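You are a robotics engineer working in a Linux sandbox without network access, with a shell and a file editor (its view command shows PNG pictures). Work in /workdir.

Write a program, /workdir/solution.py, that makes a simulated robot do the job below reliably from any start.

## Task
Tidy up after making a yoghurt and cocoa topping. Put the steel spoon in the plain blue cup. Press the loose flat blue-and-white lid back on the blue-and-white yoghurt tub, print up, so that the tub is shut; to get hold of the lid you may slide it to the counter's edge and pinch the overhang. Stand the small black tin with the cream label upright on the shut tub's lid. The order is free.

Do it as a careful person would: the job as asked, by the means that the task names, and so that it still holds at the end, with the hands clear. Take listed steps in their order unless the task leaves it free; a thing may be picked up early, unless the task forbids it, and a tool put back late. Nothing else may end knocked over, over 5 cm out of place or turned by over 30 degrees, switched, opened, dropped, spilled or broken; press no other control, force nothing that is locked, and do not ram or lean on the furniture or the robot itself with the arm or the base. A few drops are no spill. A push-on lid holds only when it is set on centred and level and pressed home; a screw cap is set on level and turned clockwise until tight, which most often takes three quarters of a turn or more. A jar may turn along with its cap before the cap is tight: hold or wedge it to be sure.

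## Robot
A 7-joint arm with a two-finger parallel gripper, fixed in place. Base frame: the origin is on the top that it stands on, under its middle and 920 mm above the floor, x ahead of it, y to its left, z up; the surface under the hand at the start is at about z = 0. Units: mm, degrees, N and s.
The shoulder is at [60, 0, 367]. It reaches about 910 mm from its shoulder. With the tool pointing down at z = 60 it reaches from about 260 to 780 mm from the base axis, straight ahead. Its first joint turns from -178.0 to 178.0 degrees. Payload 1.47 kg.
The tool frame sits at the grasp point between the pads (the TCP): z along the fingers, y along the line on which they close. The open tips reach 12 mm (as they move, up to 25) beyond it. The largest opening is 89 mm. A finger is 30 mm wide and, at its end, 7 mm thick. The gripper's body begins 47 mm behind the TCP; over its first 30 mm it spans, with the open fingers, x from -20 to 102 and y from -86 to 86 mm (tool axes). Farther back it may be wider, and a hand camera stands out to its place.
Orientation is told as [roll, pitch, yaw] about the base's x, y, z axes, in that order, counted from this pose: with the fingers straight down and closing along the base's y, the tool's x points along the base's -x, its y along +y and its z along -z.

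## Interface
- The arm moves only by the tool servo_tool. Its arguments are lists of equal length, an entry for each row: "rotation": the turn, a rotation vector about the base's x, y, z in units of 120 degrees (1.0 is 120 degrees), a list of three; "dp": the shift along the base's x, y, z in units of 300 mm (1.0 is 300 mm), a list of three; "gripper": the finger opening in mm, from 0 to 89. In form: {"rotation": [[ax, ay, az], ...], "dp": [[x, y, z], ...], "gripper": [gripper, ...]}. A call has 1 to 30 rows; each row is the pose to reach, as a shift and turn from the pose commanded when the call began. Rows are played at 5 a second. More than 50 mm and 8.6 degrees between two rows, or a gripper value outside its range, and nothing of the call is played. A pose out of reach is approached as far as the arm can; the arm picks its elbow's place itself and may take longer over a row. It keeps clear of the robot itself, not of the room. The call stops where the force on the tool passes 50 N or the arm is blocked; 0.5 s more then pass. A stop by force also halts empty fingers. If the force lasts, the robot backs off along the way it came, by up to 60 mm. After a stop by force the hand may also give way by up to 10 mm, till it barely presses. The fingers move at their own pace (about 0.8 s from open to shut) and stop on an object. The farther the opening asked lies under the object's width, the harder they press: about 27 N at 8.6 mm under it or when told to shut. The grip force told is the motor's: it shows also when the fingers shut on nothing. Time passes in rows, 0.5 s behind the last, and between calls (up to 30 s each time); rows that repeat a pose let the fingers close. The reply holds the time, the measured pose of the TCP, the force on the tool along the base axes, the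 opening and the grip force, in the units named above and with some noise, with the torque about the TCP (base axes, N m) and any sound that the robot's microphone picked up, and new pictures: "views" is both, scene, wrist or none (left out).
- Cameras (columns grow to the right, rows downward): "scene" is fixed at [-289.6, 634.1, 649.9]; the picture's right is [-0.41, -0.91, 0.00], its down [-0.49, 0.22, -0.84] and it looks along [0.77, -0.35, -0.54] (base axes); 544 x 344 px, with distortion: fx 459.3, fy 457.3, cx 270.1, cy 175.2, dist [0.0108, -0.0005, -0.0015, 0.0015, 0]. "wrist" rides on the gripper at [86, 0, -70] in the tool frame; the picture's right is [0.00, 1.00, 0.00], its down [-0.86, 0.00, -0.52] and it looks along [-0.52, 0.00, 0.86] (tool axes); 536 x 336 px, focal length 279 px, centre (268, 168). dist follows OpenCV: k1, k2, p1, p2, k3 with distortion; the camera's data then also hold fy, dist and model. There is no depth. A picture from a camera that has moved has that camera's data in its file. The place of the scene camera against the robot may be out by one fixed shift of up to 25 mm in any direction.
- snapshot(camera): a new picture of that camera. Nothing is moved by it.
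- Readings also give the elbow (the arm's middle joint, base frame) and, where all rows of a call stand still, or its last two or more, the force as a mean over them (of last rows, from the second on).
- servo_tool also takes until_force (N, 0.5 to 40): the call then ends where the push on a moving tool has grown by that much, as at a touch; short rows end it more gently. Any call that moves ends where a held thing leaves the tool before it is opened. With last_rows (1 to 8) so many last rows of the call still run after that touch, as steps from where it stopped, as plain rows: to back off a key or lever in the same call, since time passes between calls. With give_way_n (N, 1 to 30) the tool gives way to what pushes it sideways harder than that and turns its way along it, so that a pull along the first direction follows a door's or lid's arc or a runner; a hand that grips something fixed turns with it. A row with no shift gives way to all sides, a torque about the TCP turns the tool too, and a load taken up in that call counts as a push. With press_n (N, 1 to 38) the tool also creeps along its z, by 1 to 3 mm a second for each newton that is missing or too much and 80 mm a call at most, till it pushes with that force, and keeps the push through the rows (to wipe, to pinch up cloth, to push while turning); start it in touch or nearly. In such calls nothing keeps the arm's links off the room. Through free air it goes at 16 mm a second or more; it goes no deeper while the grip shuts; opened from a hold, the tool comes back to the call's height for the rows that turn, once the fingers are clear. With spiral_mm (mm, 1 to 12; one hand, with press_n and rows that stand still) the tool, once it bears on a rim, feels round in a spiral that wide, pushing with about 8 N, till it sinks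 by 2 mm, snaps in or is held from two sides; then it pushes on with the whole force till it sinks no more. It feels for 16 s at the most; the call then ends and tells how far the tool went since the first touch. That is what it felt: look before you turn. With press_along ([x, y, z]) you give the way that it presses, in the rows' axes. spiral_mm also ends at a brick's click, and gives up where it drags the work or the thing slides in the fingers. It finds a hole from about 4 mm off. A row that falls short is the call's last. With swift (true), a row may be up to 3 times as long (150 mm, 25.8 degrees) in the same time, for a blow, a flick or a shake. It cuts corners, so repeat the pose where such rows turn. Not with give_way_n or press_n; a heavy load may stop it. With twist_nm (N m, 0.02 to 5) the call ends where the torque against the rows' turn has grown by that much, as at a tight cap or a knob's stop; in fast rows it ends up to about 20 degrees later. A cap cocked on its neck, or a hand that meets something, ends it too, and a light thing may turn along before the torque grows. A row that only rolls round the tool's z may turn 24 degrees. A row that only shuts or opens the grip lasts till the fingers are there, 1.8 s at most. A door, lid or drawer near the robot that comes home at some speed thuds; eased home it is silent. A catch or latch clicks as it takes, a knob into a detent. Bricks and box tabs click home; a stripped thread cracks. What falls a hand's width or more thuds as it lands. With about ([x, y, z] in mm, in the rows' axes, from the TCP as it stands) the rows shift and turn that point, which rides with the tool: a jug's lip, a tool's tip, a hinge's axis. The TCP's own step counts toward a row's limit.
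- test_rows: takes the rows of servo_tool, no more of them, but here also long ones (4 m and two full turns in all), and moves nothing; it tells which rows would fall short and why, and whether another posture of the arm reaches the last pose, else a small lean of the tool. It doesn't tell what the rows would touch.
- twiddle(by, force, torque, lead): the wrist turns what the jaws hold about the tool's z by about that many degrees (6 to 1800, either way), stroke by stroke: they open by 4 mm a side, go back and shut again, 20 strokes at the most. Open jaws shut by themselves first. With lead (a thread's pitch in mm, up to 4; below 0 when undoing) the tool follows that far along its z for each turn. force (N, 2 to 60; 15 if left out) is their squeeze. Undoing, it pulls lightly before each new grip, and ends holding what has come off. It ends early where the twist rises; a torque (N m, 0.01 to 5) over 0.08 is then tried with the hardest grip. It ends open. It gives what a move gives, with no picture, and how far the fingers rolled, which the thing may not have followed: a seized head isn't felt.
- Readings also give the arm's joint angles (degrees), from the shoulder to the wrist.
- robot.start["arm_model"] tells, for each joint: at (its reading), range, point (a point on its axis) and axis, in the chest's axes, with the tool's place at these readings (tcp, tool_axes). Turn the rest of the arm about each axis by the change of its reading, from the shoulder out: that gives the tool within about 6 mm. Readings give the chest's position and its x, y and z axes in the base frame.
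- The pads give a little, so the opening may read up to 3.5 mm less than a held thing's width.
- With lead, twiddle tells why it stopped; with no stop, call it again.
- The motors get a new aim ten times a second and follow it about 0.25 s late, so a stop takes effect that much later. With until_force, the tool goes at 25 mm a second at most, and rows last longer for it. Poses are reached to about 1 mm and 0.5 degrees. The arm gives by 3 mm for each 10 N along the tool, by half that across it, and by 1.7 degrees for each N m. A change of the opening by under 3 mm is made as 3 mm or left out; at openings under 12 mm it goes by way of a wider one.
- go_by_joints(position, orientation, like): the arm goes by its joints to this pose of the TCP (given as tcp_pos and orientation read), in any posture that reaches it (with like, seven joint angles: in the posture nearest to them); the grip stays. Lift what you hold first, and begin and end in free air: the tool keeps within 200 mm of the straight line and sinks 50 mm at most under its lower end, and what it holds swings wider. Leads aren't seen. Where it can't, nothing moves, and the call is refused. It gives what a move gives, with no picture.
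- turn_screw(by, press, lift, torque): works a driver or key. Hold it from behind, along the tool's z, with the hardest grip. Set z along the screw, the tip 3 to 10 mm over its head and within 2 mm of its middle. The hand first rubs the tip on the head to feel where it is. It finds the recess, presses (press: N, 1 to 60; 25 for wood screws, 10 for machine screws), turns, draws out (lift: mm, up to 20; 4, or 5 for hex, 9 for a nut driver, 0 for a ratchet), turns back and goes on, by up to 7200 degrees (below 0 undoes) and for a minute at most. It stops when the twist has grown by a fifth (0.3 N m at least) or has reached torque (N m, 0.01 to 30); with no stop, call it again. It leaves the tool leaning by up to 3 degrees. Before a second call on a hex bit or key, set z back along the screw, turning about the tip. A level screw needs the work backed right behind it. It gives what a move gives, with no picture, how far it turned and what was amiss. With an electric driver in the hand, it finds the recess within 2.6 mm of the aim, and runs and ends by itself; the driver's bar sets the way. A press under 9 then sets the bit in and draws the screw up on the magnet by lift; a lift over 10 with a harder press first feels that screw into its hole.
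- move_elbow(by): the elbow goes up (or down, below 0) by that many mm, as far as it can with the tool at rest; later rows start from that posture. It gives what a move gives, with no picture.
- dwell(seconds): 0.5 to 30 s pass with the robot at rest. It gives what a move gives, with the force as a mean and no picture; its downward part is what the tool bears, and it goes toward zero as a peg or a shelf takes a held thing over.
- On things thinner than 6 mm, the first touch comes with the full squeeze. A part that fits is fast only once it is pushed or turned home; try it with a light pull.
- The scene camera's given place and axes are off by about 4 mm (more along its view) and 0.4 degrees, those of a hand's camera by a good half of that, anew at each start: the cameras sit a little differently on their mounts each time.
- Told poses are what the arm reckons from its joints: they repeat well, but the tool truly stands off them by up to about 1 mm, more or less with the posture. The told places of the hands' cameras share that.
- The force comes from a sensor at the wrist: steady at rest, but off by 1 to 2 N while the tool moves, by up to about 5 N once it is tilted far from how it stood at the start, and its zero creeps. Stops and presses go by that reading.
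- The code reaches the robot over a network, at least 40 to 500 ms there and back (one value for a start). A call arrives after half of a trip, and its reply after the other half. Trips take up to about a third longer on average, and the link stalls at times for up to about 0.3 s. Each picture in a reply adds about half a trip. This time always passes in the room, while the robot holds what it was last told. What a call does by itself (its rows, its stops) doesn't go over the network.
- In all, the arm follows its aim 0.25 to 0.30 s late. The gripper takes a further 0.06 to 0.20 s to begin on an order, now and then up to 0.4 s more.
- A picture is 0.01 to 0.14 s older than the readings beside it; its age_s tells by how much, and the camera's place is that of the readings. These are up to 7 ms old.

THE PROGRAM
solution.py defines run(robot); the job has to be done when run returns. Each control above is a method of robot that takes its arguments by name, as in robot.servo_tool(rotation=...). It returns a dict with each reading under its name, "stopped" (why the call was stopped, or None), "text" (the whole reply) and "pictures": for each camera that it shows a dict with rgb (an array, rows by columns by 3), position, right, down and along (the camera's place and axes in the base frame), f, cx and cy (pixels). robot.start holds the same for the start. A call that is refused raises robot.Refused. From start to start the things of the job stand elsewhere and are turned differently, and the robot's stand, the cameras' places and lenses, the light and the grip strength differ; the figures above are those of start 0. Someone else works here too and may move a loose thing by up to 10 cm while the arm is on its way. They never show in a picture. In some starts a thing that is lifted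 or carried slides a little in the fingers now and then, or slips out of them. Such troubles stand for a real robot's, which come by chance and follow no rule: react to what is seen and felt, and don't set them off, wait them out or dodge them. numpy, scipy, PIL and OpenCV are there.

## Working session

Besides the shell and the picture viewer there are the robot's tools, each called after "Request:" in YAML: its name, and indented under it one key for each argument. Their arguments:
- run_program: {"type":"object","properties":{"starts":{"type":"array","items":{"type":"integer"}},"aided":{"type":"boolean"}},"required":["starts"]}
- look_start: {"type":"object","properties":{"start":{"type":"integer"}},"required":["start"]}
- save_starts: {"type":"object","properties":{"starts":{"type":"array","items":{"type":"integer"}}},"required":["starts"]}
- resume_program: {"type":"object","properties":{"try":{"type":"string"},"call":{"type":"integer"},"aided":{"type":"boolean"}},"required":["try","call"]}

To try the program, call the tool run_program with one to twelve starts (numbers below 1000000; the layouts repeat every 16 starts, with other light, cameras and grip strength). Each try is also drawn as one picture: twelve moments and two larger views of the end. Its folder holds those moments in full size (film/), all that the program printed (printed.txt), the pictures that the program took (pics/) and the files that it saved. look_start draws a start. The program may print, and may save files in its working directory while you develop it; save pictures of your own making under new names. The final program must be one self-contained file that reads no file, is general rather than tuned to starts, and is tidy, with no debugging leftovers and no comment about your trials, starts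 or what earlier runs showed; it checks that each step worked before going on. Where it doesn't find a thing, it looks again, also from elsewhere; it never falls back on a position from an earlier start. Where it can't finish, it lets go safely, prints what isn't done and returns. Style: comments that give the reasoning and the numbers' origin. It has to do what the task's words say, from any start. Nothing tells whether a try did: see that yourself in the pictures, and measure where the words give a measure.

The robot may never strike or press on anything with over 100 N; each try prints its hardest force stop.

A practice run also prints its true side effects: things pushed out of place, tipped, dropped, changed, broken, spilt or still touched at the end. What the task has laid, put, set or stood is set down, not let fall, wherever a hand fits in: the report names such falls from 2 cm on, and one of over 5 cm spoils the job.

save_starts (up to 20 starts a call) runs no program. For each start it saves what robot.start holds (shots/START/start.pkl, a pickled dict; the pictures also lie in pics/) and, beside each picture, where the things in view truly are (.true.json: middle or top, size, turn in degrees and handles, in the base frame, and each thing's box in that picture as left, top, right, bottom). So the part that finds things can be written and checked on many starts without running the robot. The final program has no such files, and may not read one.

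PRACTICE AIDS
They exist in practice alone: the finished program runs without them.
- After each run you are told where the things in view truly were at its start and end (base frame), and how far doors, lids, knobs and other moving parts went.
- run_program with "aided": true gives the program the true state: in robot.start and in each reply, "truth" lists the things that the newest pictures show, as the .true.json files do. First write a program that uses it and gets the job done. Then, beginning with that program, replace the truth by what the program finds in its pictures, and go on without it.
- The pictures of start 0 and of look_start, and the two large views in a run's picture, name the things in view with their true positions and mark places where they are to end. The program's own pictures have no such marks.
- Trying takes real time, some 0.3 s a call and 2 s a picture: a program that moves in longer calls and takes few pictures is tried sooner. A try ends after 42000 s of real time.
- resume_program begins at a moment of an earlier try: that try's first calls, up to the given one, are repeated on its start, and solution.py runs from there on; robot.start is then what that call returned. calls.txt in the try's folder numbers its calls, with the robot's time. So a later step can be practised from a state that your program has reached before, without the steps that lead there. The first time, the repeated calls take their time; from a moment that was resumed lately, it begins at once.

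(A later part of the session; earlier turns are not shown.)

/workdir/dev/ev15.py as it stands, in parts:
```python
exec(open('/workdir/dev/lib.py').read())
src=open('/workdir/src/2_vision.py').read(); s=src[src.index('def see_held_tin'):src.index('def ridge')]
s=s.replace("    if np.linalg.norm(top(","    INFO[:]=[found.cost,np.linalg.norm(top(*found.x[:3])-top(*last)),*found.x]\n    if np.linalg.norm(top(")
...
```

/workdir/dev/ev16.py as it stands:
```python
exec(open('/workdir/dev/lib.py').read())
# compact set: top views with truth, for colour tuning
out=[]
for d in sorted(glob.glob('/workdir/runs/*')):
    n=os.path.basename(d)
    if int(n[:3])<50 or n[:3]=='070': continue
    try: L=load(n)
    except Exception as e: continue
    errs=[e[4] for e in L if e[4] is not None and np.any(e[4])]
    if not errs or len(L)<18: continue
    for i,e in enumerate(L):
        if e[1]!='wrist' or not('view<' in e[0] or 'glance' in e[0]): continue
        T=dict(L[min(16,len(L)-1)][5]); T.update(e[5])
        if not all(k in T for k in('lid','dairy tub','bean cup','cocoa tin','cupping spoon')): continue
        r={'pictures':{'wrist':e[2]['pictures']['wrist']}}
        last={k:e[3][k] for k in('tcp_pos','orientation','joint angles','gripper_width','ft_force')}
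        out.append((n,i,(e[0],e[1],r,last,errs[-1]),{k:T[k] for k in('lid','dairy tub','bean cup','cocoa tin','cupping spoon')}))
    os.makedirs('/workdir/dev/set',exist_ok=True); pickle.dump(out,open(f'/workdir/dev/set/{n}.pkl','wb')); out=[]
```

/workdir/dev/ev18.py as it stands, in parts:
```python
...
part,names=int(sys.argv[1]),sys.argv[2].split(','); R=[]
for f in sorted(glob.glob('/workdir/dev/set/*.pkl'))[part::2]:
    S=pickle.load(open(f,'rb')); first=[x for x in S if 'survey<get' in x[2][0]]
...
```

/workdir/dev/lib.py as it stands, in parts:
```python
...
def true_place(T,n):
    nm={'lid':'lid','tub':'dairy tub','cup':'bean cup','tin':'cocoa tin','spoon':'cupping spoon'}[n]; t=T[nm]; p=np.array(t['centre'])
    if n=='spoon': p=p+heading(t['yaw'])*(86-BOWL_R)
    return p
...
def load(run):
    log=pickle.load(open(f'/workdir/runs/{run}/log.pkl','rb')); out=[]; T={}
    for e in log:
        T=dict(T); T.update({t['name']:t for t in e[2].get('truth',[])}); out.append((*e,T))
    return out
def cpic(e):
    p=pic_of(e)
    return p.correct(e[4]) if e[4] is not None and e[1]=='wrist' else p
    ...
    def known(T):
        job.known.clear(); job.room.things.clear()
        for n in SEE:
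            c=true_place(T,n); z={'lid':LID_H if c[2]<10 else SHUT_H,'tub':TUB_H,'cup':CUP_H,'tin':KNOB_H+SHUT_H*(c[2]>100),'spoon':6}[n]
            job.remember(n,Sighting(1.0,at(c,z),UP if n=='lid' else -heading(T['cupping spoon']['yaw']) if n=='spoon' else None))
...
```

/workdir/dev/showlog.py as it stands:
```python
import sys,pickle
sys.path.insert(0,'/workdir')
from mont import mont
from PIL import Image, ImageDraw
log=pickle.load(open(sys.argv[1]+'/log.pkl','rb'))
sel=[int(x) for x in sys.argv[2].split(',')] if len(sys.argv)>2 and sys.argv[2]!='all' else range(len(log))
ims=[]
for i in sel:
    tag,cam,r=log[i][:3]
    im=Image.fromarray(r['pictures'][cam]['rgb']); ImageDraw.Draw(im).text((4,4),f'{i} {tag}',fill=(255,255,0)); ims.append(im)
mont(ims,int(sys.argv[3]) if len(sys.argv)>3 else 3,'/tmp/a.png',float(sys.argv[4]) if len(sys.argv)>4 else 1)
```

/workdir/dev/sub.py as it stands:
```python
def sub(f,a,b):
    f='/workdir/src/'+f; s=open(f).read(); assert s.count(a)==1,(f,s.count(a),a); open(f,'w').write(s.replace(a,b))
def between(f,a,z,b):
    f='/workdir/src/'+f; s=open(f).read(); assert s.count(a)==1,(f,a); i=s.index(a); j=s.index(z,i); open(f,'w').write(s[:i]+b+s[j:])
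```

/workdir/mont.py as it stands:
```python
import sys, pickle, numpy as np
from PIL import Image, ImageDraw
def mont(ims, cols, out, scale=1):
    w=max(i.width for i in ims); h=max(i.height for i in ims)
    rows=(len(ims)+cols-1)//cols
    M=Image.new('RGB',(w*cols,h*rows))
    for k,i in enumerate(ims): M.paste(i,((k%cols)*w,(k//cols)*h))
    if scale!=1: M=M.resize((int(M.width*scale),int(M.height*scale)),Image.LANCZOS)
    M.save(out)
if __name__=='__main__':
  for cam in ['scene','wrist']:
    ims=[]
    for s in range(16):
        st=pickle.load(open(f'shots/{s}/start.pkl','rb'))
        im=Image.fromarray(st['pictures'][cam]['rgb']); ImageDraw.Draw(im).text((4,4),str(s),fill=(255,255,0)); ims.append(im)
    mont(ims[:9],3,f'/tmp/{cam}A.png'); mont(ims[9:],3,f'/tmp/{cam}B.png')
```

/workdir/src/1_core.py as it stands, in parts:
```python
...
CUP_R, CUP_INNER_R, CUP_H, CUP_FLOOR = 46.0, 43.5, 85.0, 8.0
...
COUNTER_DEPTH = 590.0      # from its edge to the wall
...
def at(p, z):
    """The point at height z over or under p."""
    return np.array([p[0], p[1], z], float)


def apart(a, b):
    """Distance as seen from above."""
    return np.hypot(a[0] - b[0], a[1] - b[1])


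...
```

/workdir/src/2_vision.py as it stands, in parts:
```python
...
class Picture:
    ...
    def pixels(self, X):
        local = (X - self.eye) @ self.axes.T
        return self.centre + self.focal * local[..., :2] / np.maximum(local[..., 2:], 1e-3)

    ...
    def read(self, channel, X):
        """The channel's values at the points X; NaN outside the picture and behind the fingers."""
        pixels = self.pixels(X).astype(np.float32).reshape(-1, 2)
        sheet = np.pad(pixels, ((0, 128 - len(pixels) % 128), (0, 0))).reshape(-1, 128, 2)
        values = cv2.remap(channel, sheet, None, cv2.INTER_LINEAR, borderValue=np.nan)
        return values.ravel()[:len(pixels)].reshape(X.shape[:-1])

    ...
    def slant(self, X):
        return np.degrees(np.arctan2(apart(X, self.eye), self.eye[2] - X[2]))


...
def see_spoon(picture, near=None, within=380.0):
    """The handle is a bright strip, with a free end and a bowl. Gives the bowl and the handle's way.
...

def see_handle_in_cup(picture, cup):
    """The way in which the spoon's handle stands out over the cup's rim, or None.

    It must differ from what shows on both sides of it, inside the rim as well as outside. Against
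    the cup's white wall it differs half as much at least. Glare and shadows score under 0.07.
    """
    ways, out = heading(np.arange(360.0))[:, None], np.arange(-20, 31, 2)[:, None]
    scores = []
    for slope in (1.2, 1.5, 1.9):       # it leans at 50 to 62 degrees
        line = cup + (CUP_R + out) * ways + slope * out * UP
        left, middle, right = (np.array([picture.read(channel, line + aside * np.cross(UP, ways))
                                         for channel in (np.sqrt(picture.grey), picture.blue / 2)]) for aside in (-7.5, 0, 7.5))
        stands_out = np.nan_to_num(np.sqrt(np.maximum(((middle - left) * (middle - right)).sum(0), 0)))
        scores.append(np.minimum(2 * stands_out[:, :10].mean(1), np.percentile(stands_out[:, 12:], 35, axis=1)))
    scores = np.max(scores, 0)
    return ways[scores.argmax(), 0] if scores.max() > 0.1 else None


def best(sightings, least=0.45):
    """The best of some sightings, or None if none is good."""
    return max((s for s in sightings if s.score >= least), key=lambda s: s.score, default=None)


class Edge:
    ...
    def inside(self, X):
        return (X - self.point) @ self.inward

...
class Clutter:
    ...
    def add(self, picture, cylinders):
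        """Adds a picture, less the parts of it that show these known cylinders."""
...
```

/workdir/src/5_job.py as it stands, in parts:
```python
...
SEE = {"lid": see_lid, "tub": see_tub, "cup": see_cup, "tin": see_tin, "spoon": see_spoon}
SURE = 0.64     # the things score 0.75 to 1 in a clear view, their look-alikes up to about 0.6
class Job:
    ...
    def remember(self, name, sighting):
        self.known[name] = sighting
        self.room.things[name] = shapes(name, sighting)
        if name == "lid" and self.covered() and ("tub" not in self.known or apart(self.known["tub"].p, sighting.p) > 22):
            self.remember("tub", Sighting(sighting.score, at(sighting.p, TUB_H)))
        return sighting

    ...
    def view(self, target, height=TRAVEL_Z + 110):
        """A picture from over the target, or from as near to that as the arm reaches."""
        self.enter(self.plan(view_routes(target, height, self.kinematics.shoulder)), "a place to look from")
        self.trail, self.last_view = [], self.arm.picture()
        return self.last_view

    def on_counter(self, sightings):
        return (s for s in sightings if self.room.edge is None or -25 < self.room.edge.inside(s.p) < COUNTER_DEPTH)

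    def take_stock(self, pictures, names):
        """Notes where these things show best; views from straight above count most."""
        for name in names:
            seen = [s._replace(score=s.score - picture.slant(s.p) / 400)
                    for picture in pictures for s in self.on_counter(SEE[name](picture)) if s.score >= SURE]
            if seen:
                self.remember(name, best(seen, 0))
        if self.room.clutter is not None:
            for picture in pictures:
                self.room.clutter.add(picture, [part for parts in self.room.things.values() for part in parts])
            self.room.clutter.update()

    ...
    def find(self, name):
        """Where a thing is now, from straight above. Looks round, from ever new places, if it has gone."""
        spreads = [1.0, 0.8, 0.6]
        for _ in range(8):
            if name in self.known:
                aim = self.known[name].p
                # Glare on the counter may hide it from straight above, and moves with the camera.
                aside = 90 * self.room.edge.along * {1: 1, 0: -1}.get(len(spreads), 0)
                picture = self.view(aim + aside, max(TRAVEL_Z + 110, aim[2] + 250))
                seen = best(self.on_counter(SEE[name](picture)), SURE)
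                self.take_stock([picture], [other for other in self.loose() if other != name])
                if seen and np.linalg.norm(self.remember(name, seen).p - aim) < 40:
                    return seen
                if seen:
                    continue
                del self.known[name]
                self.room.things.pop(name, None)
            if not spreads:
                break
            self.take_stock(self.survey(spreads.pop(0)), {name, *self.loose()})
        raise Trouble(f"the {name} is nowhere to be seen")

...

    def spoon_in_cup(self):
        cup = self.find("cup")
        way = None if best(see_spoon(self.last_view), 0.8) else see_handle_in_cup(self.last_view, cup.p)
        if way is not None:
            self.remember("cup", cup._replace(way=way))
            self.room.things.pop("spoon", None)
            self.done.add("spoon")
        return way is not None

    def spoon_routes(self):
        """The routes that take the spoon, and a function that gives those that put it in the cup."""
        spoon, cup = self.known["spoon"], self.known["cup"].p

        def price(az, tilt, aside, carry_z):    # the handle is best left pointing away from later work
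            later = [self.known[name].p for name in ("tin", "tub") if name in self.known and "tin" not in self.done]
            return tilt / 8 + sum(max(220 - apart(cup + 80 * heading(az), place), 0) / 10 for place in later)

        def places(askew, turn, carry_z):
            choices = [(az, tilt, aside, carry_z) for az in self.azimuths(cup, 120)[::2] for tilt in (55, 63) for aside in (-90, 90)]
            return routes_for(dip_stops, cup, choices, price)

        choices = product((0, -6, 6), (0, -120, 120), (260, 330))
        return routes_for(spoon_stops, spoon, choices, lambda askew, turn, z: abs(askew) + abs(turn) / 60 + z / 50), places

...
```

Request:
run_program:
  starts: [82,83,84,85,86,87,89,90,91,92]
  aided: true

```text
start 82: the program ran to its end; ended at 438 s after 181 calls; force stops 0; side effects: none; picture: runs/072_start82/film.png
truly, at the start (base frame, mm): cupping spoon middle [446.0, -320.0, 7.0], turned -39.0 degrees; bean cup middle [468.0, -614.0, 43.0], turned -89.0 degrees; dairy tub middle [731.0, -475.0, 55.0], turned -176.0 degrees; cocoa tin middle [617.0, -615.0, 43.0], turned 76.0 degrees; lid middle [637.0, -330.0, 5.0], turned -180.0 degrees
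truly, at the end (base frame, mm): cupping spoon middle [489.0, -641.0, 73.0], turned 127.0 degrees; bean cup middle [468.0, -614.0, 43.0], turned -89.0 degrees; dairy tub middle [731.0, -475.0, 55.0], turned -176.0 degrees; cocoa tin middle [732.0, -474.0, 155.0], turned 92.0 degrees; lid middle [731.0, -475.0, 108.0], turned -170.0 degrees; cocoa tin lid middle [732.0, -474.0, 213.0], turned 92.0 degrees; recipe block middle [730.0, -750.0, 95.0], turned -180.0 degrees
truly, parts that move: kettle lid turns from 0 (shut) to 82 (open) degrees: -0 at the start, -0 to -0 on the way, -0 at the end; kettle switch turns from 0 (shut) to 14 (open) degrees: -0 at the start, -0 to -0 on the way, -0 at the end
stow_spoon: the spoon has been moved
All is done.

start 83: the program ran to its end; ended at 411 s after 168 calls; force stops 0; side effects: none; picture: runs/072_start83/film.png
truly, at the start (base frame, mm): cupping spoon middle [511.0, 55.0, 7.0], turned -117.0 degrees; bean cup middle [595.0, -63.0, 43.0], turned -137.0 degrees; dairy tub middle [820.0, 217.0, 55.0], turned 178.0 degrees; cocoa tin middle [890.0, -137.0, 43.0], turned -85.0 degrees; lid middle [629.0, 162.0, 5.0], turned -135.0 degrees; kettle lid middle [522.0, -349.0, 215.0], turned to -0.0 degrees (shut 0.0, open 82.0)
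truly, at the end (base frame, mm): cupping spoon middle [586.0, -95.0, 74.0], turned 74.0 degrees; bean cup middle [595.0, -63.0, 43.0], turned -137.0 degrees; lid middle [820.0, 217.0, 108.0], turned -114.0 degrees; cocoa tin lid middle [817.0, 219.0, 213.0], turned -62.0 degrees; recipe block middle [1047.0, -14.0, 95.0], turned -135.0 degrees
truly, parts that move: kettle lid turns from 0 (shut) to 82 (open) degrees: -0 at the start, -0 to -0 on the way, -0 at the end; kettle switch turns from 0 (shut) to 14 (open) degrees: -0 at the start, -0 to -0 on the way, -0 at the end; bottle fridge door turns from 0 (shut) to 100 (open) degrees: 0 at the start, 0 to 0 on the way, 0 at the end
All is done.

start 84: the program ran to its end; ended at 364 s after 167 calls; force stops 0; side effects: none; picture: runs/072_start84/film.png
truly, at the start (base frame, mm): cupping spoon middle [329.0, 372.0, 7.0], turned -141.0 degrees; bean cup middle [596.0, 342.0, 43.0], turned -89.0 degrees; dairy tub middle [479.0, 636.0, 55.0], turned -52.0 degrees; cocoa tin middle [518.0, 468.0, 43.0], turned 2.0 degrees; lid middle [330.0, 538.0, 5.0], turned -90.0 degrees; cocoa tin lid middle [518.0, 468.0, 100.0], turned 2.0 degrees; kettle lid middle [616.0, 102.0, 215.0], turned to -0.0 degrees (shut 0.0, open 82.0)
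truly, at the end (base frame, mm): cupping spoon middle [620.0, 318.0, 74.0], turned 136.0 degrees; bean cup middle [596.0, 342.0, 43.0], turned -89.0 degrees; dairy tub middle [479.0, 636.0, 55.0], turned -53.0 degrees; cocoa tin middle [478.0, 637.0, 155.0], turned 38.0 degrees; lid middle [479.0, 636.0, 108.0], turned -86.0 degrees; cocoa tin lid middle [478.0, 637.0, 213.0], turned 38.0 degrees; recipe block middle [750.0, 730.0, 95.0], turned -90.0 degrees
truly, parts that move: kettle lid turns from 0 (shut) to 82 (open) degrees: -0 at the start, -0 to -0 on the way, -0 at the end; kettle switch turns from 0 (shut) to 14 (open) degrees: -0 at the start, -0 to -0 on the way, -0 at the end; shop grinder run switch turns from 8 (shut) to -8 (open) degrees: 8 at the start, 8 to 8 on the way, 8 at the end; bottle fridge door turns from 0 (shut) to 100 (open) degrees: 0 at the start, 0 to 0 on the way, 0 at the end
All is done.

start 85: the program ran to its end; ended at 390 s after 165 calls; force stops 0; side effects: none; picture: runs/072_start85/film.png
truly, at the start (base frame, mm): cupping spoon middle [548.0, 468.0, 7.0], turned 175.0 degrees; bean cup middle [403.0, 343.0, 43.0], turned 121.0 degrees; dairy tub middle [438.0, 698.0, 55.0], turned 127.0 degrees; cocoa tin middle [722.0, 450.0, 43.0], turned -55.0 degrees; lid middle [330.0, 541.0, 5.0], turned -90.0 degrees; kettle lid middle [616.0, 105.0, 215.0], turned to -0.0 degrees (shut 0.0, open 82.0); cocoa tin lid middle [722.0, 450.0, 100.0], turned -55.0 degrees; kettle middle [625.0, 78.0, 114.0], turned -70.0 degrees; coffee box middle [750.0, 311.0, 85.0], turned -98.0 degrees; kettle base middle [614.0, 108.0, 12.0], turned -70.0 degrees
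truly, at the end (base frame, mm): cupping spoon middle [410.0, 312.0, 74.0], turned 103.0 degrees; bean cup middle [403.0, 343.0, 43.0], turned 121.0 degrees; lid middle [438.0, 698.0, 108.0], turned -75.0 degrees; cocoa tin lid middle [439.0, 700.0, 213.0], turned -31.0 degrees; recipe block middle [750.0, 730.0, 95.0], turned -90.0 degrees
truly, parts that move: kettle lid turns from 0 (shut) to 82 (open) degrees: -0 at the start, -0 to -0 on the way, -0 at the end; kettle switch turns from 0 (shut) to 14 (open) degrees: -0 at the start, -0 to -0 on the way, -0 at the end; bottle fridge door turns from 0 (shut) to 100 (open) degrees: 0 at the start, 0 to 0 on the way, 0 at the end
All is done.

start 86: the program ran to its end; ended at 948 s after 441 calls; force stops 0; side effects: none; picture: runs/072_start86/film.png
truly, at the start (base frame, mm): cupping spoon middle [318.0, 356.0, 7.0], turned 86.0 degrees; bean cup middle [455.0, 466.0, 43.0], turned -175.0 degrees; dairy tub middle [430.0, 741.0, 55.0], turned 41.0 degrees; cocoa tin middle [580.0, 424.0, 43.0], turned 10.0 degrees; lid middle [330.0, 533.0, 5.0], turned -90.0 degrees; kettle lid middle [616.0, 97.0, 215.0], turned to -0.0 degrees (shut 0.0, open 82.0); shop grinder run switch middle [506.0, -201.0, 155.0], turned to 8.0 degrees (shut 8.0, open -8.0); kettle middle [625.0, 70.0, 114.0], turned -70.0 degrees; kettle switch middle [542.0, 15.0, 38.0], turned to -0.0 degrees (shut 0.0, open 14.0)
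truly, at the end (base frame, mm): cupping spoon middle [428.0, 484.0, 73.0], turned -35.0 degrees; bean cup middle [455.0, 466.0, 43.0], turned -175.0 degrees; dairy tub middle [430.0, 741.0, 55.0], turned 40.0 degrees; cocoa tin middle [431.0, 741.0, 155.0], turned -27.0 degrees; lid middle [430.0, 741.0, 108.0], turned -70.0 degrees; kettle lid middle [616.0, 97.0, 215.0], turned to -0.0 degrees (shut 0.0, open 82.0); cocoa tin lid middle [431.0, 741.0, 213.0], turned -27.0 degrees; coffee box middle [750.0, 303.0, 85.0], turned -98.0 degrees; kettle middle [625.0, 70.0, 114.0], turned -70.0 degrees; kettle base middle [614.0, 100.0, 12.0], turned -70.0 degrees
truly, parts that move: kettle lid turns from 0 (shut) to 82 (open) degrees: -0 at the start, -0 to -0 on the way, -0 at the end; shop grinder run switch turns from 8 (shut) to -8 (open) degrees: 8 at the start, 8 to 8 on the way, 8 at the end; kettle switch turns from 0 (shut) to 14 (open) degrees: -0 at the start, -0 to -0 on the way, -0 at the end; bottle fridge door turns from 0 (shut) to 100 (open) degrees: 0 at the start, 0 to 0 on the way, 0 at the end
stow_spoon: the spoon does not show in the cup
stow_spoon: the spoon is nowhere to be seen
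stow_spoon: the spoon is nowhere to be seen
stow_spoon: the spoon is nowhere to be seen
stow_spoon: the spoon is nowhere to be seen
stow_spoon: the spoon is nowhere to be seen
Not done: the spoon is not in the cup

start 87: the program ran to its end; ended at 353 s after 168 calls; force stops 0; side effects: none; picture: runs/072_start87/film.png
truly, at the start (base frame, mm): cupping spoon middle [370.0, 331.0, 7.0], turned -90.0 degrees; bean cup middle [538.0, 403.0, 43.0], turned 143.0 degrees; dairy tub middle [421.0, 656.0, 55.0], turned -129.0 degrees; cocoa tin middle [786.0, 419.0, 43.0], turned -160.0 degrees; lid middle [330.0, 471.0, 5.0], turned -90.0 degrees
truly, at the end (base frame, mm): cupping spoon middle [545.0, 436.0, 75.0], turned -100.0 degrees; bean cup middle [538.0, 403.0, 43.0], turned 143.0 degrees; dairy tub middle [421.0, 656.0, 55.0], turned -129.0 degrees; cocoa tin middle [422.0, 656.0, 155.0], turned -108.0 degrees; lid middle [421.0, 656.0, 108.0], turned -65.0 degrees; cocoa tin lid middle [422.0, 656.0, 213.0], turned -108.0 degrees
truly, parts that move: kettle lid turns from 0 (shut) to 82 (open) degrees: -0 at the start, -0 to -0 on the way, -0 at the end; kettle switch turns from 0 (shut) to 14 (open) degrees: -0 at the start, -0 to -0 on the way, -0 at the end; shop grinder run switch turns from 8 (shut) to -8 (open) degrees: 8 at the start, 8 to 8 on the way, 8 at the end; bottle fridge door turns from 0 (shut) to 100 (open) degrees: 0 at the start, 0 to 0 on the way, 0 at the end
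All is done.

start 89: the program ran to its end; ended at 372 s after 167 calls; force stops 0; side effects: none; picture: runs/072_start89/film.png
truly, at the start (base frame, mm): cupping spoon middle [513.0, -1.0, 7.0], turned 3.0 degrees; bean cup middle [690.0, -188.0, 43.0], turned -3.0 degrees; dairy tub middle [738.0, 272.0, 55.0], turned 55.0 degrees; cocoa tin middle [890.0, -107.0, 43.0], turned -44.0 degrees; lid middle [635.0, 168.0, 5.0], turned -135.0 degrees; kettle lid middle [529.0, -342.0, 215.0], turned to -0.0 degrees (shut 0.0, open 82.0); kettle middle [516.0, -367.0, 114.0], turned -115.0 degrees; kettle switch middle [419.0, -348.0, 38.0], turned to -0.0 degrees (shut 0.0, open 14.0); kettle base middle [530.0, -339.0, 12.0], turned -115.0 degrees; coffee box middle [769.0, -291.0, 85.0], turned -143.0 degrees
truly, at the end (base frame, mm): cupping spoon middle [691.0, -220.0, 74.0], turned 85.0 degrees; bean cup middle [690.0, -188.0, 43.0], turned -3.0 degrees; lid middle [738.0, 272.0, 108.0], turned -104.0 degrees; cocoa tin lid middle [738.0, 270.0, 213.0], turned -47.0 degrees
truly, parts that move: kettle lid turns from 0 (shut) to 82 (open) degrees: -0 at the start, -0 to -0 on the way, -0 at the end; kettle switch turns from 0 (shut) to 14 (open) degrees: -0 at the start, -0 to -0 on the way, -0 at the end; bottle fridge door turns from 0 (shut) to 100 (open) degrees: 0 at the start, 0 to 0 on the way, 0 at the end
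All is done.

start 90: the program ran to its end; ended at 410 s after 165 calls; force stops 0; side effects: none; picture: runs/072_start90/film.png
truly, at the start (base frame, mm): cupping spoon middle [561.0, 21.0, 7.0], turned 79.0 degrees; bean cup middle [710.0, -52.0, 43.0], turned -24.0 degrees; dairy tub middle [825.0, 117.0, 55.0], turned -174.0 degrees; cocoa tin middle [903.0, -39.0, 43.0], turned -64.0 degrees; lid middle [687.0, 161.0, 5.0], turned -135.0 degrees; kettle lid middle [581.0, -349.0, 215.0], turned to -0.0 degrees (shut 0.0, open 82.0)
truly, at the end (base frame, mm): cupping spoon middle [713.0, -85.0, 74.0], turned 95.0 degrees; bean cup middle [710.0, -52.0, 43.0], turned -24.0 degrees; dairy tub middle [825.0, 117.0, 55.0], turned -174.0 degrees; cocoa tin middle [826.0, 116.0, 155.0], turned -50.0 degrees; lid middle [825.0, 117.0, 108.0], turned -129.0 degrees; cocoa tin lid middle [826.0, 116.0, 213.0], turned -50.0 degrees; recipe block middle [1047.0, -14.0, 95.0], turned -135.0 degrees
truly, parts that move: kettle lid turns from 0 (shut) to 82 (open) degrees: -0 at the start, -0 to -0 on the way, -0 at the end; kettle switch turns from 0 (shut) to 14 (open) degrees: -0 at the start, -0 to -0 on the way, -0 at the end; bottle fridge door turns from 0 (shut) to 100 (open) degrees: 0 at the start, 0 to 0 on the way, 0 at the end
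All is done.

start 91: the program ran to its end; ended at 384 s after 167 calls; force stops 0; side effects: none; picture: runs/072_start91/film.png
truly, at the start (base frame, mm): cupping spoon middle [567.0, -30.0, 7.0], turned 0.0 degrees; bean cup middle [814.0, 36.0, 43.0], turned -8.0 degrees; dairy tub middle [355.0, 74.0, 55.0], turned -173.0 degrees; cocoa tin middle [460.0, 217.0, 43.0], turned 22.0 degrees; lid middle [427.0, -70.0, 5.0], turned 0.0 degrees; cocoa tin lid middle [460.0, 217.0, 100.0], turned 22.0 degrees; coffee box middle [657.0, 350.0, 85.0], turned -8.0 degrees; kettle lid middle [863.0, 216.0, 215.0], turned to -0.0 degrees (shut 0.0, open 82.0)
truly, at the end (base frame, mm): cupping spoon middle [842.0, 20.0, 73.0], turned 144.0 degrees; bean cup middle [814.0, 36.0, 43.0], turned -8.0 degrees; dairy tub middle [355.0, 74.0, 55.0], turned -173.0 degrees; cocoa tin middle [354.0, 75.0, 155.0], turned 5.0 degrees; lid middle [355.0, 74.0, 108.0], turned 25.0 degrees; cocoa tin lid middle [354.0, 75.0, 213.0], turned 5.0 degrees
truly, parts that move: kettle lid turns from 0 (shut) to 82 (open) degrees: -0 at the start, -0 to -0 on the way, -0 at the end; kettle switch turns from 0 (shut) to 14 (open) degrees: -0 at the start, -0 to -0 on the way, -0 at the end; bottle fridge door turns from 0 (shut) to 100 (open) degrees: 0 at the start, 0 to 0 on the way, 0 at the end
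All is done.

start 92: the program ran to its end; ended at 323 s after 166 calls; force stops 0; side effects: none; picture: runs/072_start92/film.png
truly, at the start (base frame, mm): cupping spoon middle [351.0, -428.0, 7.0], turned 90.0 degrees; bean cup middle [499.0, -252.0, 43.0], turned -80.0 degrees; dairy tub middle [190.0, -195.0, 55.0], turned 121.0 degrees; cocoa tin middle [480.0, -2.0, 43.0], turned 103.0 degrees; lid middle [236.0, -334.0, 5.0], turned -45.0 degrees; cocoa tin lid middle [480.0, -2.0, 100.0], turned 103.0 degrees; recipe block middle [368.0, 127.0, 95.0], turned -45.0 degrees
truly, at the end (base frame, mm): cupping spoon middle [530.0, -236.0, 73.0], turned -152.0 degrees; bean cup middle [499.0, -251.0, 43.0], turned -80.0 degrees; cocoa tin middle [191.0, -194.0, 155.0], turned 64.0 degrees; lid middle [190.0, -195.0, 108.0], turned -45.0 degrees; cocoa tin lid middle [191.0, -194.0, 213.0], turned 64.0 degrees
truly, parts that move: kettle lid turns from 0 (shut) to 82 (open) degrees: -0 at the start, -0 to -0 on the way, -0 at the end; kettle switch turns from 0 (shut) to 14 (open) degrees: -0 at the start, -0 to -0 on the way, -0 at the end; bottle fridge door turns from 0 (shut) to 100 (open) degrees: 0 at the start, 0 to 0 on the way, 0 at the end
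All is done.
```

```bash
cd /workdir; python dev/sum.py 072 | cut -c1-330 | head -40; grep -n "spoon_in_cup.*PIC" runs/072_start86/trace.txt | head -4; I=$(grep "spoon_in_cup.*PIC" runs/072_start86/trace.txt | sed -n '2,3p' | sed 's/.*PIC \([0-9]*\).*/\1/' | paste -sd,); python dev/showlog.py runs/072_start86 $I 2 1.4
```

```text
072_start82 t 437.4 lid:25.4 lid:25.4 lid:8.5 lid:15.9  hold [-0. 0.4 65.7] -0.5 /[-1.4, 2.1, 67. ] lid:5.7 1N@143.7 1N@141.2 11N@140.3 18N@139.3* 13N@139.4 6N@139.7 2N@139.7 f74.4 f74.4 f42.0 f42.0 spoon:77.1 
    ! the spoon has been moved @116
    tin:42.5 spoon:52.0
072_start83 t 410.2 lid:22.9 lid:23.0 lid:8.4 lid:16.4  hold [-0. -1.3 65.7] 1.5 /[-1.9, 0.4, 66.1] lid:4.3 1N@144.1 2N@141.6 10N@141.1 19N@140.0* 12N@140.1 6N@140.3 3N@140.6 f38.8 f38.8 f35.5 f36.0 spoon:39.0 tin:35.9
072_start84 t 364.0 lid:22.9 lid:23.0 lid:6.0 lid:14.2  hold [ 0. -0.9 65.7] 1.0 /[-0.4, 0.2, 66.5] lid:4.0 1N@145.4 1N@143.7 3N@142.5 10N@142.0 18N@140.8* 11N@140.9 6N@141.1 2N@141.3 f38.5 f37.3 f31.4 f30.1 spoon:38.9 tin:30.0
072_start85 t 389.3 lid:22.8 lid:23.1 lid:5.5 lid:15.2  hold [-0. -0.9 65.7] 1.0 /[-2.2, 0.2, 65.3] lid:4.4 0N@142.6 10N@142.1 18N@142.2 25N@142.0 2N@141.4*B 2N@141.5 f80.5 f55.6 f33.6 f30.6 tin:34.0 spoon:58.8
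072_start86 t 947.6 lid:23.5 lid:23.1 lid:13.5 lid:15.7  hold [-0. -0.9 65.7] 1.0 /[-0.2, 0.5, 67.3] lid:5.7 0N@145.2 3N@144.9 3N@142.0 10N@141.5 19N@141.2 26N@139.9* 20N@139.9 12N@140.1 6N@140.3 3N@140.4 f46.8 f46.1 f40.9 f40.9 spoon:46.6 
    ! the spoon does not show in the cup @136
    tin:40.5 
    ! the spoon is nowhere to be seen @223
    
    ! the spoon is nowhere to be seen @277
    
    ! the spoon is nowhere to be seen @333
    
    ! the spoon is nowhere to be seen @387
    
    ! the spoon is nowhere to be seen @441
   
072_start87 t 352.4 lid:20.9 lid:21.1 lid:19.8 lid:15.8  hold [-0. -6.8 65.2] 8.0 /[ 1.2, -7.4, 66. ] lid:3.6 1N@144.0 3N@141.6 11N@141.2 18N@141.1 25N@139.9* 21N@139.9 12N@140.2 5N@140.4 3N@140.5 f39.2 f39.2 f69.0 f69.3 spoon:39.3 tin:64.9
072_start89 t 371.0 lid:22.8 lid:23.2 lid:9.4 lid:14.4  hold [-0. -0.4 65.7] 0.5 /[ 0.6, 0.7, 66.8] lid:3.4 1N@142.3 10N@141.9 18N@141.4 26N@140.2* 20N@140.2 13N@140.3 6N@140.7 3N@140.8 f74.5 f74.5 f33.6 f33.6 spoon:64.6 tin:33.4
072_start90 t 409.0 lid:23.8 lid:23.8 lid:13.9 lid:15.3  hold [-0. 0.9 65.7] -1.0 /[ 0.7, 2.7, 66.5] lid:4.1 0N@142.6 10N@142.1 17N@141.0* 12N@141.1 6N@141.3 2N@141.5 f37.6 f37.8 f49.4 f50.4 spoon:37.7 tin:50.4
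072_start91 t 383.2 lid:18.9 lid:20.4 lid:25.6 lid:19.4  hold [ 0. -0. 65.7] 0.0 /[-1.2, 0.4, 66.6] lid:7.1 1N@142.0 11N@141.5 20N@141.3 28N@140.2* 21N@140.2 12N@140.3 4N@140.6 4N@140.3 f83.7 f83.8 f36.6 f36.6 spoon:64.5 tin:36.4
072_start92 t 323.3 lid:20.2 lid:20.4 lid:18.5 lid:32.2  hold [-0.7 1.7 65.7] 2.0 /[ 0.3, 0.4, 65.2] lid:11.0 1N@142.6 12N@142.2 20N@140.9* 20N@140.9 11N@141.1 4N@141.4 2N@141.8 f40.2 f40.2 f50.5 f50.5 spoon:39.3 tin:48.4
149:110 view<find<spoon_in_cup<stow_spoon PIC 27 
183:136 view<find<spoon_in_cup<stow_spoon PIC 32 
229:167 view<find<spoon_in_cup<stow_spoon PIC 41 
299:225 view<find<spoon_in_cup<stow_spoon PIC 70 
```

View /tmp/a.png

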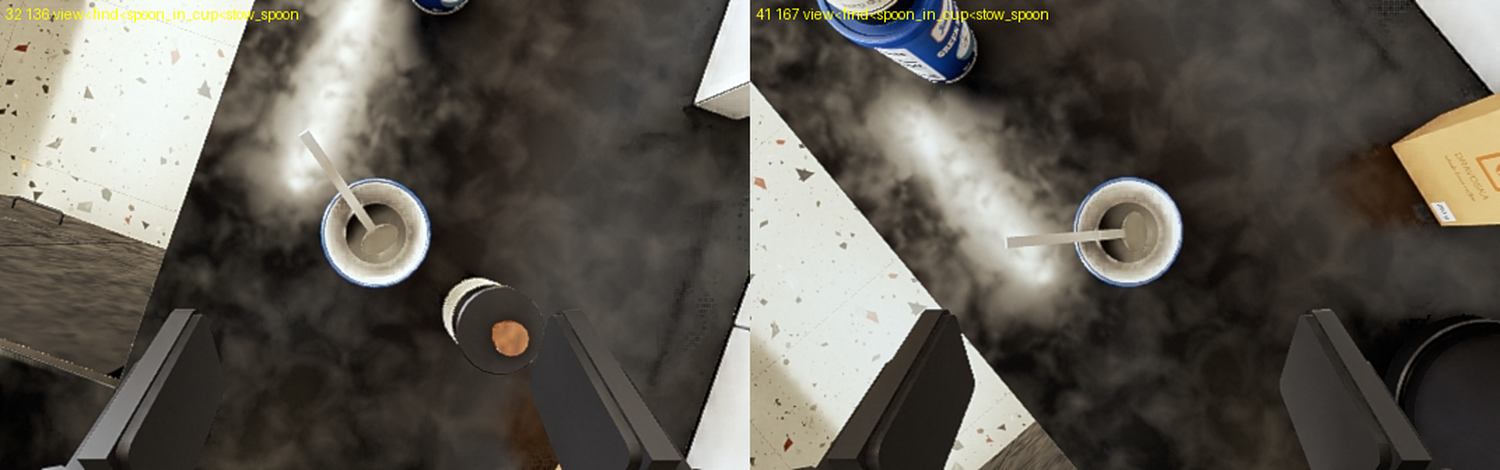

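```bash
cd /workdir && sed -i "s/if int(n\[:3\])<50 or n\[:3\]=='070': continue/if int(n[:3])<50 or n[:3]=='070' or os.path.exists(f'\/workdir\/dev\/set\/{n}.pkl'): continue/" dev/ev16.py && python dev/ev16.py && cat > /tmp/t.py <<'EOF'
exec(open('/workdir/dev/lib.py').read())
src=open('/workdir/src/2_vision.py').read(); s=src[src.index('def see_handle_in_cup'):src.index('def best(')]
exec(s.replace("return ways[scores.argmax(), 0] if scores.max() > 0.1 else None","return scores.max(),scores.argmax()"))
R=[]
for f in sorted(glob.glob('/workdir/dev/set/*.pkl')):
    for n,i,e,T in pickle.load(open(f,'rb')):
        if 'view<' not in e[0]: continue
        c=at(true_place(T,'cup'),CUP_H); pic=cpic(e); u=np.abs(pic.pixels(c)-pic.centre)
        if u[0]>150 or u[1]>115 or pic.slant(c)>30: continue
        sp=T['cupping spoon']; inn=sp['centre'][2]>50 and apart(sp['centre'],c)<45
        sc,az=see_handle_in_cup(pic,c)
        R.append((n,i,pic.slant(c),inn,sc,(az-sp['yaw'])%360-180))
for lo,hi in((0,6),(6,16),(16,30)):
    for inn in(True,False):
        v=sorted([r for r in R if lo<=r[2]<hi and r[3]==inn],key=lambda r:r[4]*(1 if inn else -1))
        if v: print(lo,hi,inn,len(v),np.percentile([r[4] for r in v],[10,50,90]).round(2),[(r[0][2:],r[1],round(float(r[4]),2)) for r in v[:7]])
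print([(r[1],round(r[2]),round(float(r[4]),2),round(r[5])) for r in R if r[0]=='072_start86' and r[3]])
EOF
python /tmp/t.py
```

```text
0 6 True 108 [0.14 0.2  0.36] [('2_start86', 51, 0.05), ('2_start86', 106, 0.06), ('2_start86', 32, 0.06), ('2_start86', 152, 0.06), ('2_start86', 97, 0.06), ('2_start86', 125, 0.06), ('2_start86', 70, 0.07)]
0 6 False 66 [0.03 0.05 0.06] [('8_start73', 27, 0.08), ('8_start74', 27, 0.07), ('2_start87', 27, 0.07), ('2_start82', 39, 0.07), ('2_start82', 27, 0.07), ('0_start52', 27, 0.06), ('5_start57', 27, 0.06)]
6 16 True 30 [0.04 0.33 0.45] [('2_start86', 178, 0.03), ('2_start86', 124, 0.03), ('2_start86', 69, 0.03), ('2_start86', 151, 0.04), ('2_start86', 64, 0.04), ('2_start86', 96, 0.04), ('2_start86', 146, 0.04)]
6 16 False 43 [0.03 0.05 0.06] [('7_start66', 6, 0.08), ('0_start50', 6, 0.08), ('0_start49', 6, 0.08), ('1_start104', 40, 0.06), ('1_start104', 27, 0.06), ('5_start60', 23, 0.06), ('7_start70', 9, 0.06)]
16 30 True 79 [0.02 0.18 0.45] [('5_start62', 42, 0.01), ('5_start62', 40, 0.01), ('1_start62', 44, 0.01), ('2_start86', 74, 0.02), ('2_start86', 101, 0.02), ('1_start58', 37, 0.02), ('2_start90', 40, 0.02)]
16 30 False 170 [0.01 0.03 0.05] [('1_start58', 7, 0.07), ('5_start57', 6, 0.07), ('2_start90', 7, 0.07), ('1_start57', 6, 0.06), ('7_start70', 37, 0.06), ('2_start89', 6, 0.06), ('2_start84', 7, 0.06)]
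[(32, 0, 0.06, -1), (33, 22, 0.45, 2), (41, 1, 0.07, -1), (42, 1, 0.07, -1), (46, 29, 0.02, -151), (49, 14, 0.46, 0), (50, 27, 0.39, 5), (51, 4, 0.05, 0), (55, 19, 0.05, -146), (56, 28, 0.4, 3), (58, 14, 0.38, 0), (59, 25, 0.48, 3), (60, 16, 0.28, 4), (63, 19, 0.36, 5), (64, 7, 0.04, -102), (65, 17, 0.06, -1), (67, 16, 0.47, -1), (68, 24, 0.43, 3), (69, 15, 0.03, 96), (70, 0, 0.07, -1), (74, 29, 0.02, 143), (77, 14, 0.41, 0), (78, 26, 0.38, 6), (82, 19, 0.05, -146), (83, 29, 0.41, 2), (85, 14, 0.37, -2), (86, 25, 0.51, 4), (87, 16, 0.34, 3), (90, 18, 0.35, 5), (91, 7, 0.04, -102), (92, 17, 0.07, -1), (94, 16, 0.48, -1), (95, 24, 0.43, 3), (96, 15, 0.04, 2), (97, 0, 0.06, -1), (101, 29, 0.02, 143), (104, 14, 0.45, 0), (105, 26, 0.39, 5), (106, 5, 0.06, -1), (110, 19, 0.04, 96), (113, 14, 0.41, 0), (114, 25, 0.49, 3), (115, 16, 0.34, 3), (118, 18, 0.29, 5), (119, 7, 0.04, -102), (120, 17, 0.07, -1), (122, 16, 0.47, -1), (123, 24, 0.42, 4), (124, 15, 0.03, 97), (125, 0, 0.06, -1), (129, 29, 0.02, -151), (132, 14, 0.42, 1), (133, 27, 0.38, 5), (137, 19, 0.05, -146), (138, 28, 0.4, 2), (140, 14, 0.43, 1), (141, 25, 0.51, 3), (142, 16, 0.32, 3), (145, 19, 0.37, 5), (146, 7, 0.04, -101), (147, 17, 0.07, -1), (149, 16, 0.44, -2), (150, 24, 0.44, 3), (151, 15, 0.04, 97), (152, 0, 0.06, 2), (156, 29, 0.02, -151), (159, 14, 0.43, 0), (160, 26, 0.33, 6), (164, 19, 0.03, 91), (165, 29, 0.41, 2), (167, 14, 0.36, 0), (168, 25, 0.49, 4), (169, 16, 0.26, 3), (172, 18, 0.35, 5), (173, 7, 0.04, -102), (174, 17, 0.06, -1), (176, 16, 0.45, -1), (177, 24, 0.47, 3), (178, 15, 0.03, 97)]
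```

```bash
cd /workdir && python - <<'EOF'
exec(open('dev/sub.py').read())
f='5_job.py'
between(f,"    def spoon_in_cup(self):","    def spoon_routes(self):",'''    def spoon_in_cup(self):
        """If it is not known to lie elsewhere, the cup is looked at from the sides too, for the glare."""
        cup, edge = self.find("cup"), self.room.edge
        if best(see_spoon(self.last_view), 0.8):
            return False
        way = see_handle_in_cup(self.last_view, cup.p)
        for side in (edge.inward, -edge.inward, edge.along, -edge.along):
            if way is None and "spoon" not in self.room.things:
                way = see_handle_in_cup(self.view(cup.p + 100 * side), cup.p)
        if way is not None:
            self.remember("cup", cup._replace(way=way))
            self.room.things.pop("spoon", None)
            self.done.add("spoon")
        return way is not None

''')
sub(f,"aside = 90 * self.room.edge.along * {1: 1, 0: -1}.get(len(spreads), 0)","aside = 90 * self.room.edge.inward * {1: 1, 0: -1}.get(len(spreads), 0)")
EOF
sed -n '/def spoon_in_cup/,/def spoon_routes/p' src/5_job.py; cat dev/sub.py; grep -n "spoon_in_cup" -B2 -A6 runs/072_start92/trace.txt | grep -i "seen\|PIC" | head -20
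```

```text
    def spoon_in_cup(self):
        """If it is not known to lie elsewhere, the cup is looked at from the sides too, for the glare."""
        cup, edge = self.find("cup"), self.room.edge
        if best(see_spoon(self.last_view), 0.8):
            return False
        way = see_handle_in_cup(self.last_view, cup.p)
        for side in (edge.inward, -edge.inward, edge.along, -edge.along):
            if way is None and "spoon" not in self.room.things:
                way = see_handle_in_cup(self.view(cup.p + 100 * side), cup.p)
        if way is not None:
            self.remember("cup", cup._replace(way=way))
            self.room.things.pop("spoon", None)
            self.done.add("spoon")
        return way is not None

    def spoon_routes(self):
def sub(f,a,b):
    f='/workdir/src/'+f; s=open(f).read(); assert s.count(a)==1,(f,s.count(a),a); open(f,'w').write(s.replace(a,b))
def between(f,a,z,b):
    f='/workdir/src/'+f; s=open(f).read(); assert s.count(a)==1,(f,a); i=s.index(a); j=s.index(z,i); open(f,'w').write(s[:i]+b+s[j:])
146:107 view<find<spoon_in_cup<stow_spoon PIC 27 
147-    seen spoon [ 347.2 -361.6    6. ] 0.94 err [-3.8 -0.6]
148-    seen cup [ 499.4 -251.7   85. ] 1.00 err [0.4 0.3]
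150-109 view<find<stow_spoon PIC 28 
151-    seen spoon [ 351.6 -362.4    6. ] 1.00 err [ 0.6 -1.4]
179:133 view<find<spoon_in_cup<stow_spoon PIC 32 
180-    seen tin [480.4  -2.  115. ] 0.83 err [0.4 0. ]
181-    seen cup [ 499.6 -251.7   85. ] 1.00 err [ 0.6 -0.7]
182-    seen cup [ 499.6 -251.7   85. ] 1.00 err [ 0.6 -0.7]
184-135 view<find<tin_on_tub<stand_tin PIC 33 
185-    seen tin [480.5  -2.2 115. ] 1.00 err [ 0.5 -0.2]
220-162 view<find<tin_on_tub<stand_tin PIC 40 
221-    seen tin [ 191.9 -194.6  228. ] 1.00 err [ 0.9 -0.6]
223:164 view<find<spoon_in_cup<look_over PIC 41 
224-    seen cup [ 500.2 -251.8   85. ] 1.00 err [ 1.2 -0.8]
225-    seen cup [ 500.2 -251.8   85. ] 1.00 err [ 1.2 -0.8]
227-166 view<find<tin_on_tub<look_over PIC 42 
228-    seen tin [ 191.4 -194.5  228. ] 1.00 err [ 0.4 -0.5]
```

```bash
cd /workdir && python - <<'EOF'
exec(open('dev/sub.py').read())
f='5_job.py'
between(f,"    def on_counter(self, sightings):","    def take_stock(self",'''    def sightings(self, name, picture):
        """The sure ones on the counter. A spoon that seems to lie under the cup stands in it."""
        for s in SEE[name](picture):
            in_cup = name == "spoon" and "cup" in self.known and apart(s.p, self.known["cup"].p) < CUP_R
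            if s.score >= SURE and -25 < self.room.edge.inside(s.p) < COUNTER_DEPTH and not in_cup:
                yield s

''')
sub(f,'''            seen = [s._replace(score=s.score - picture.slant(s.p) / 400)
                    for picture in pictures for s in self.on_counter(SEE[name](picture)) if s.score >= SURE]
''','''            seen = [s._replace(score=s.score - picture.slant(s.p) / 400)
                    for picture in pictures for s in self.sightings(name, picture)]
''')
sub(f,"seen = best(self.on_counter(SEE[name](picture)), SURE)","seen = best(self.sightings(name, picture))")
EOF
grep -n "on_counter" src/*.py dev/trace.py dev/mc.py dev/lib.py; ./build.sh dev
```

```text
1770 solution.py
```

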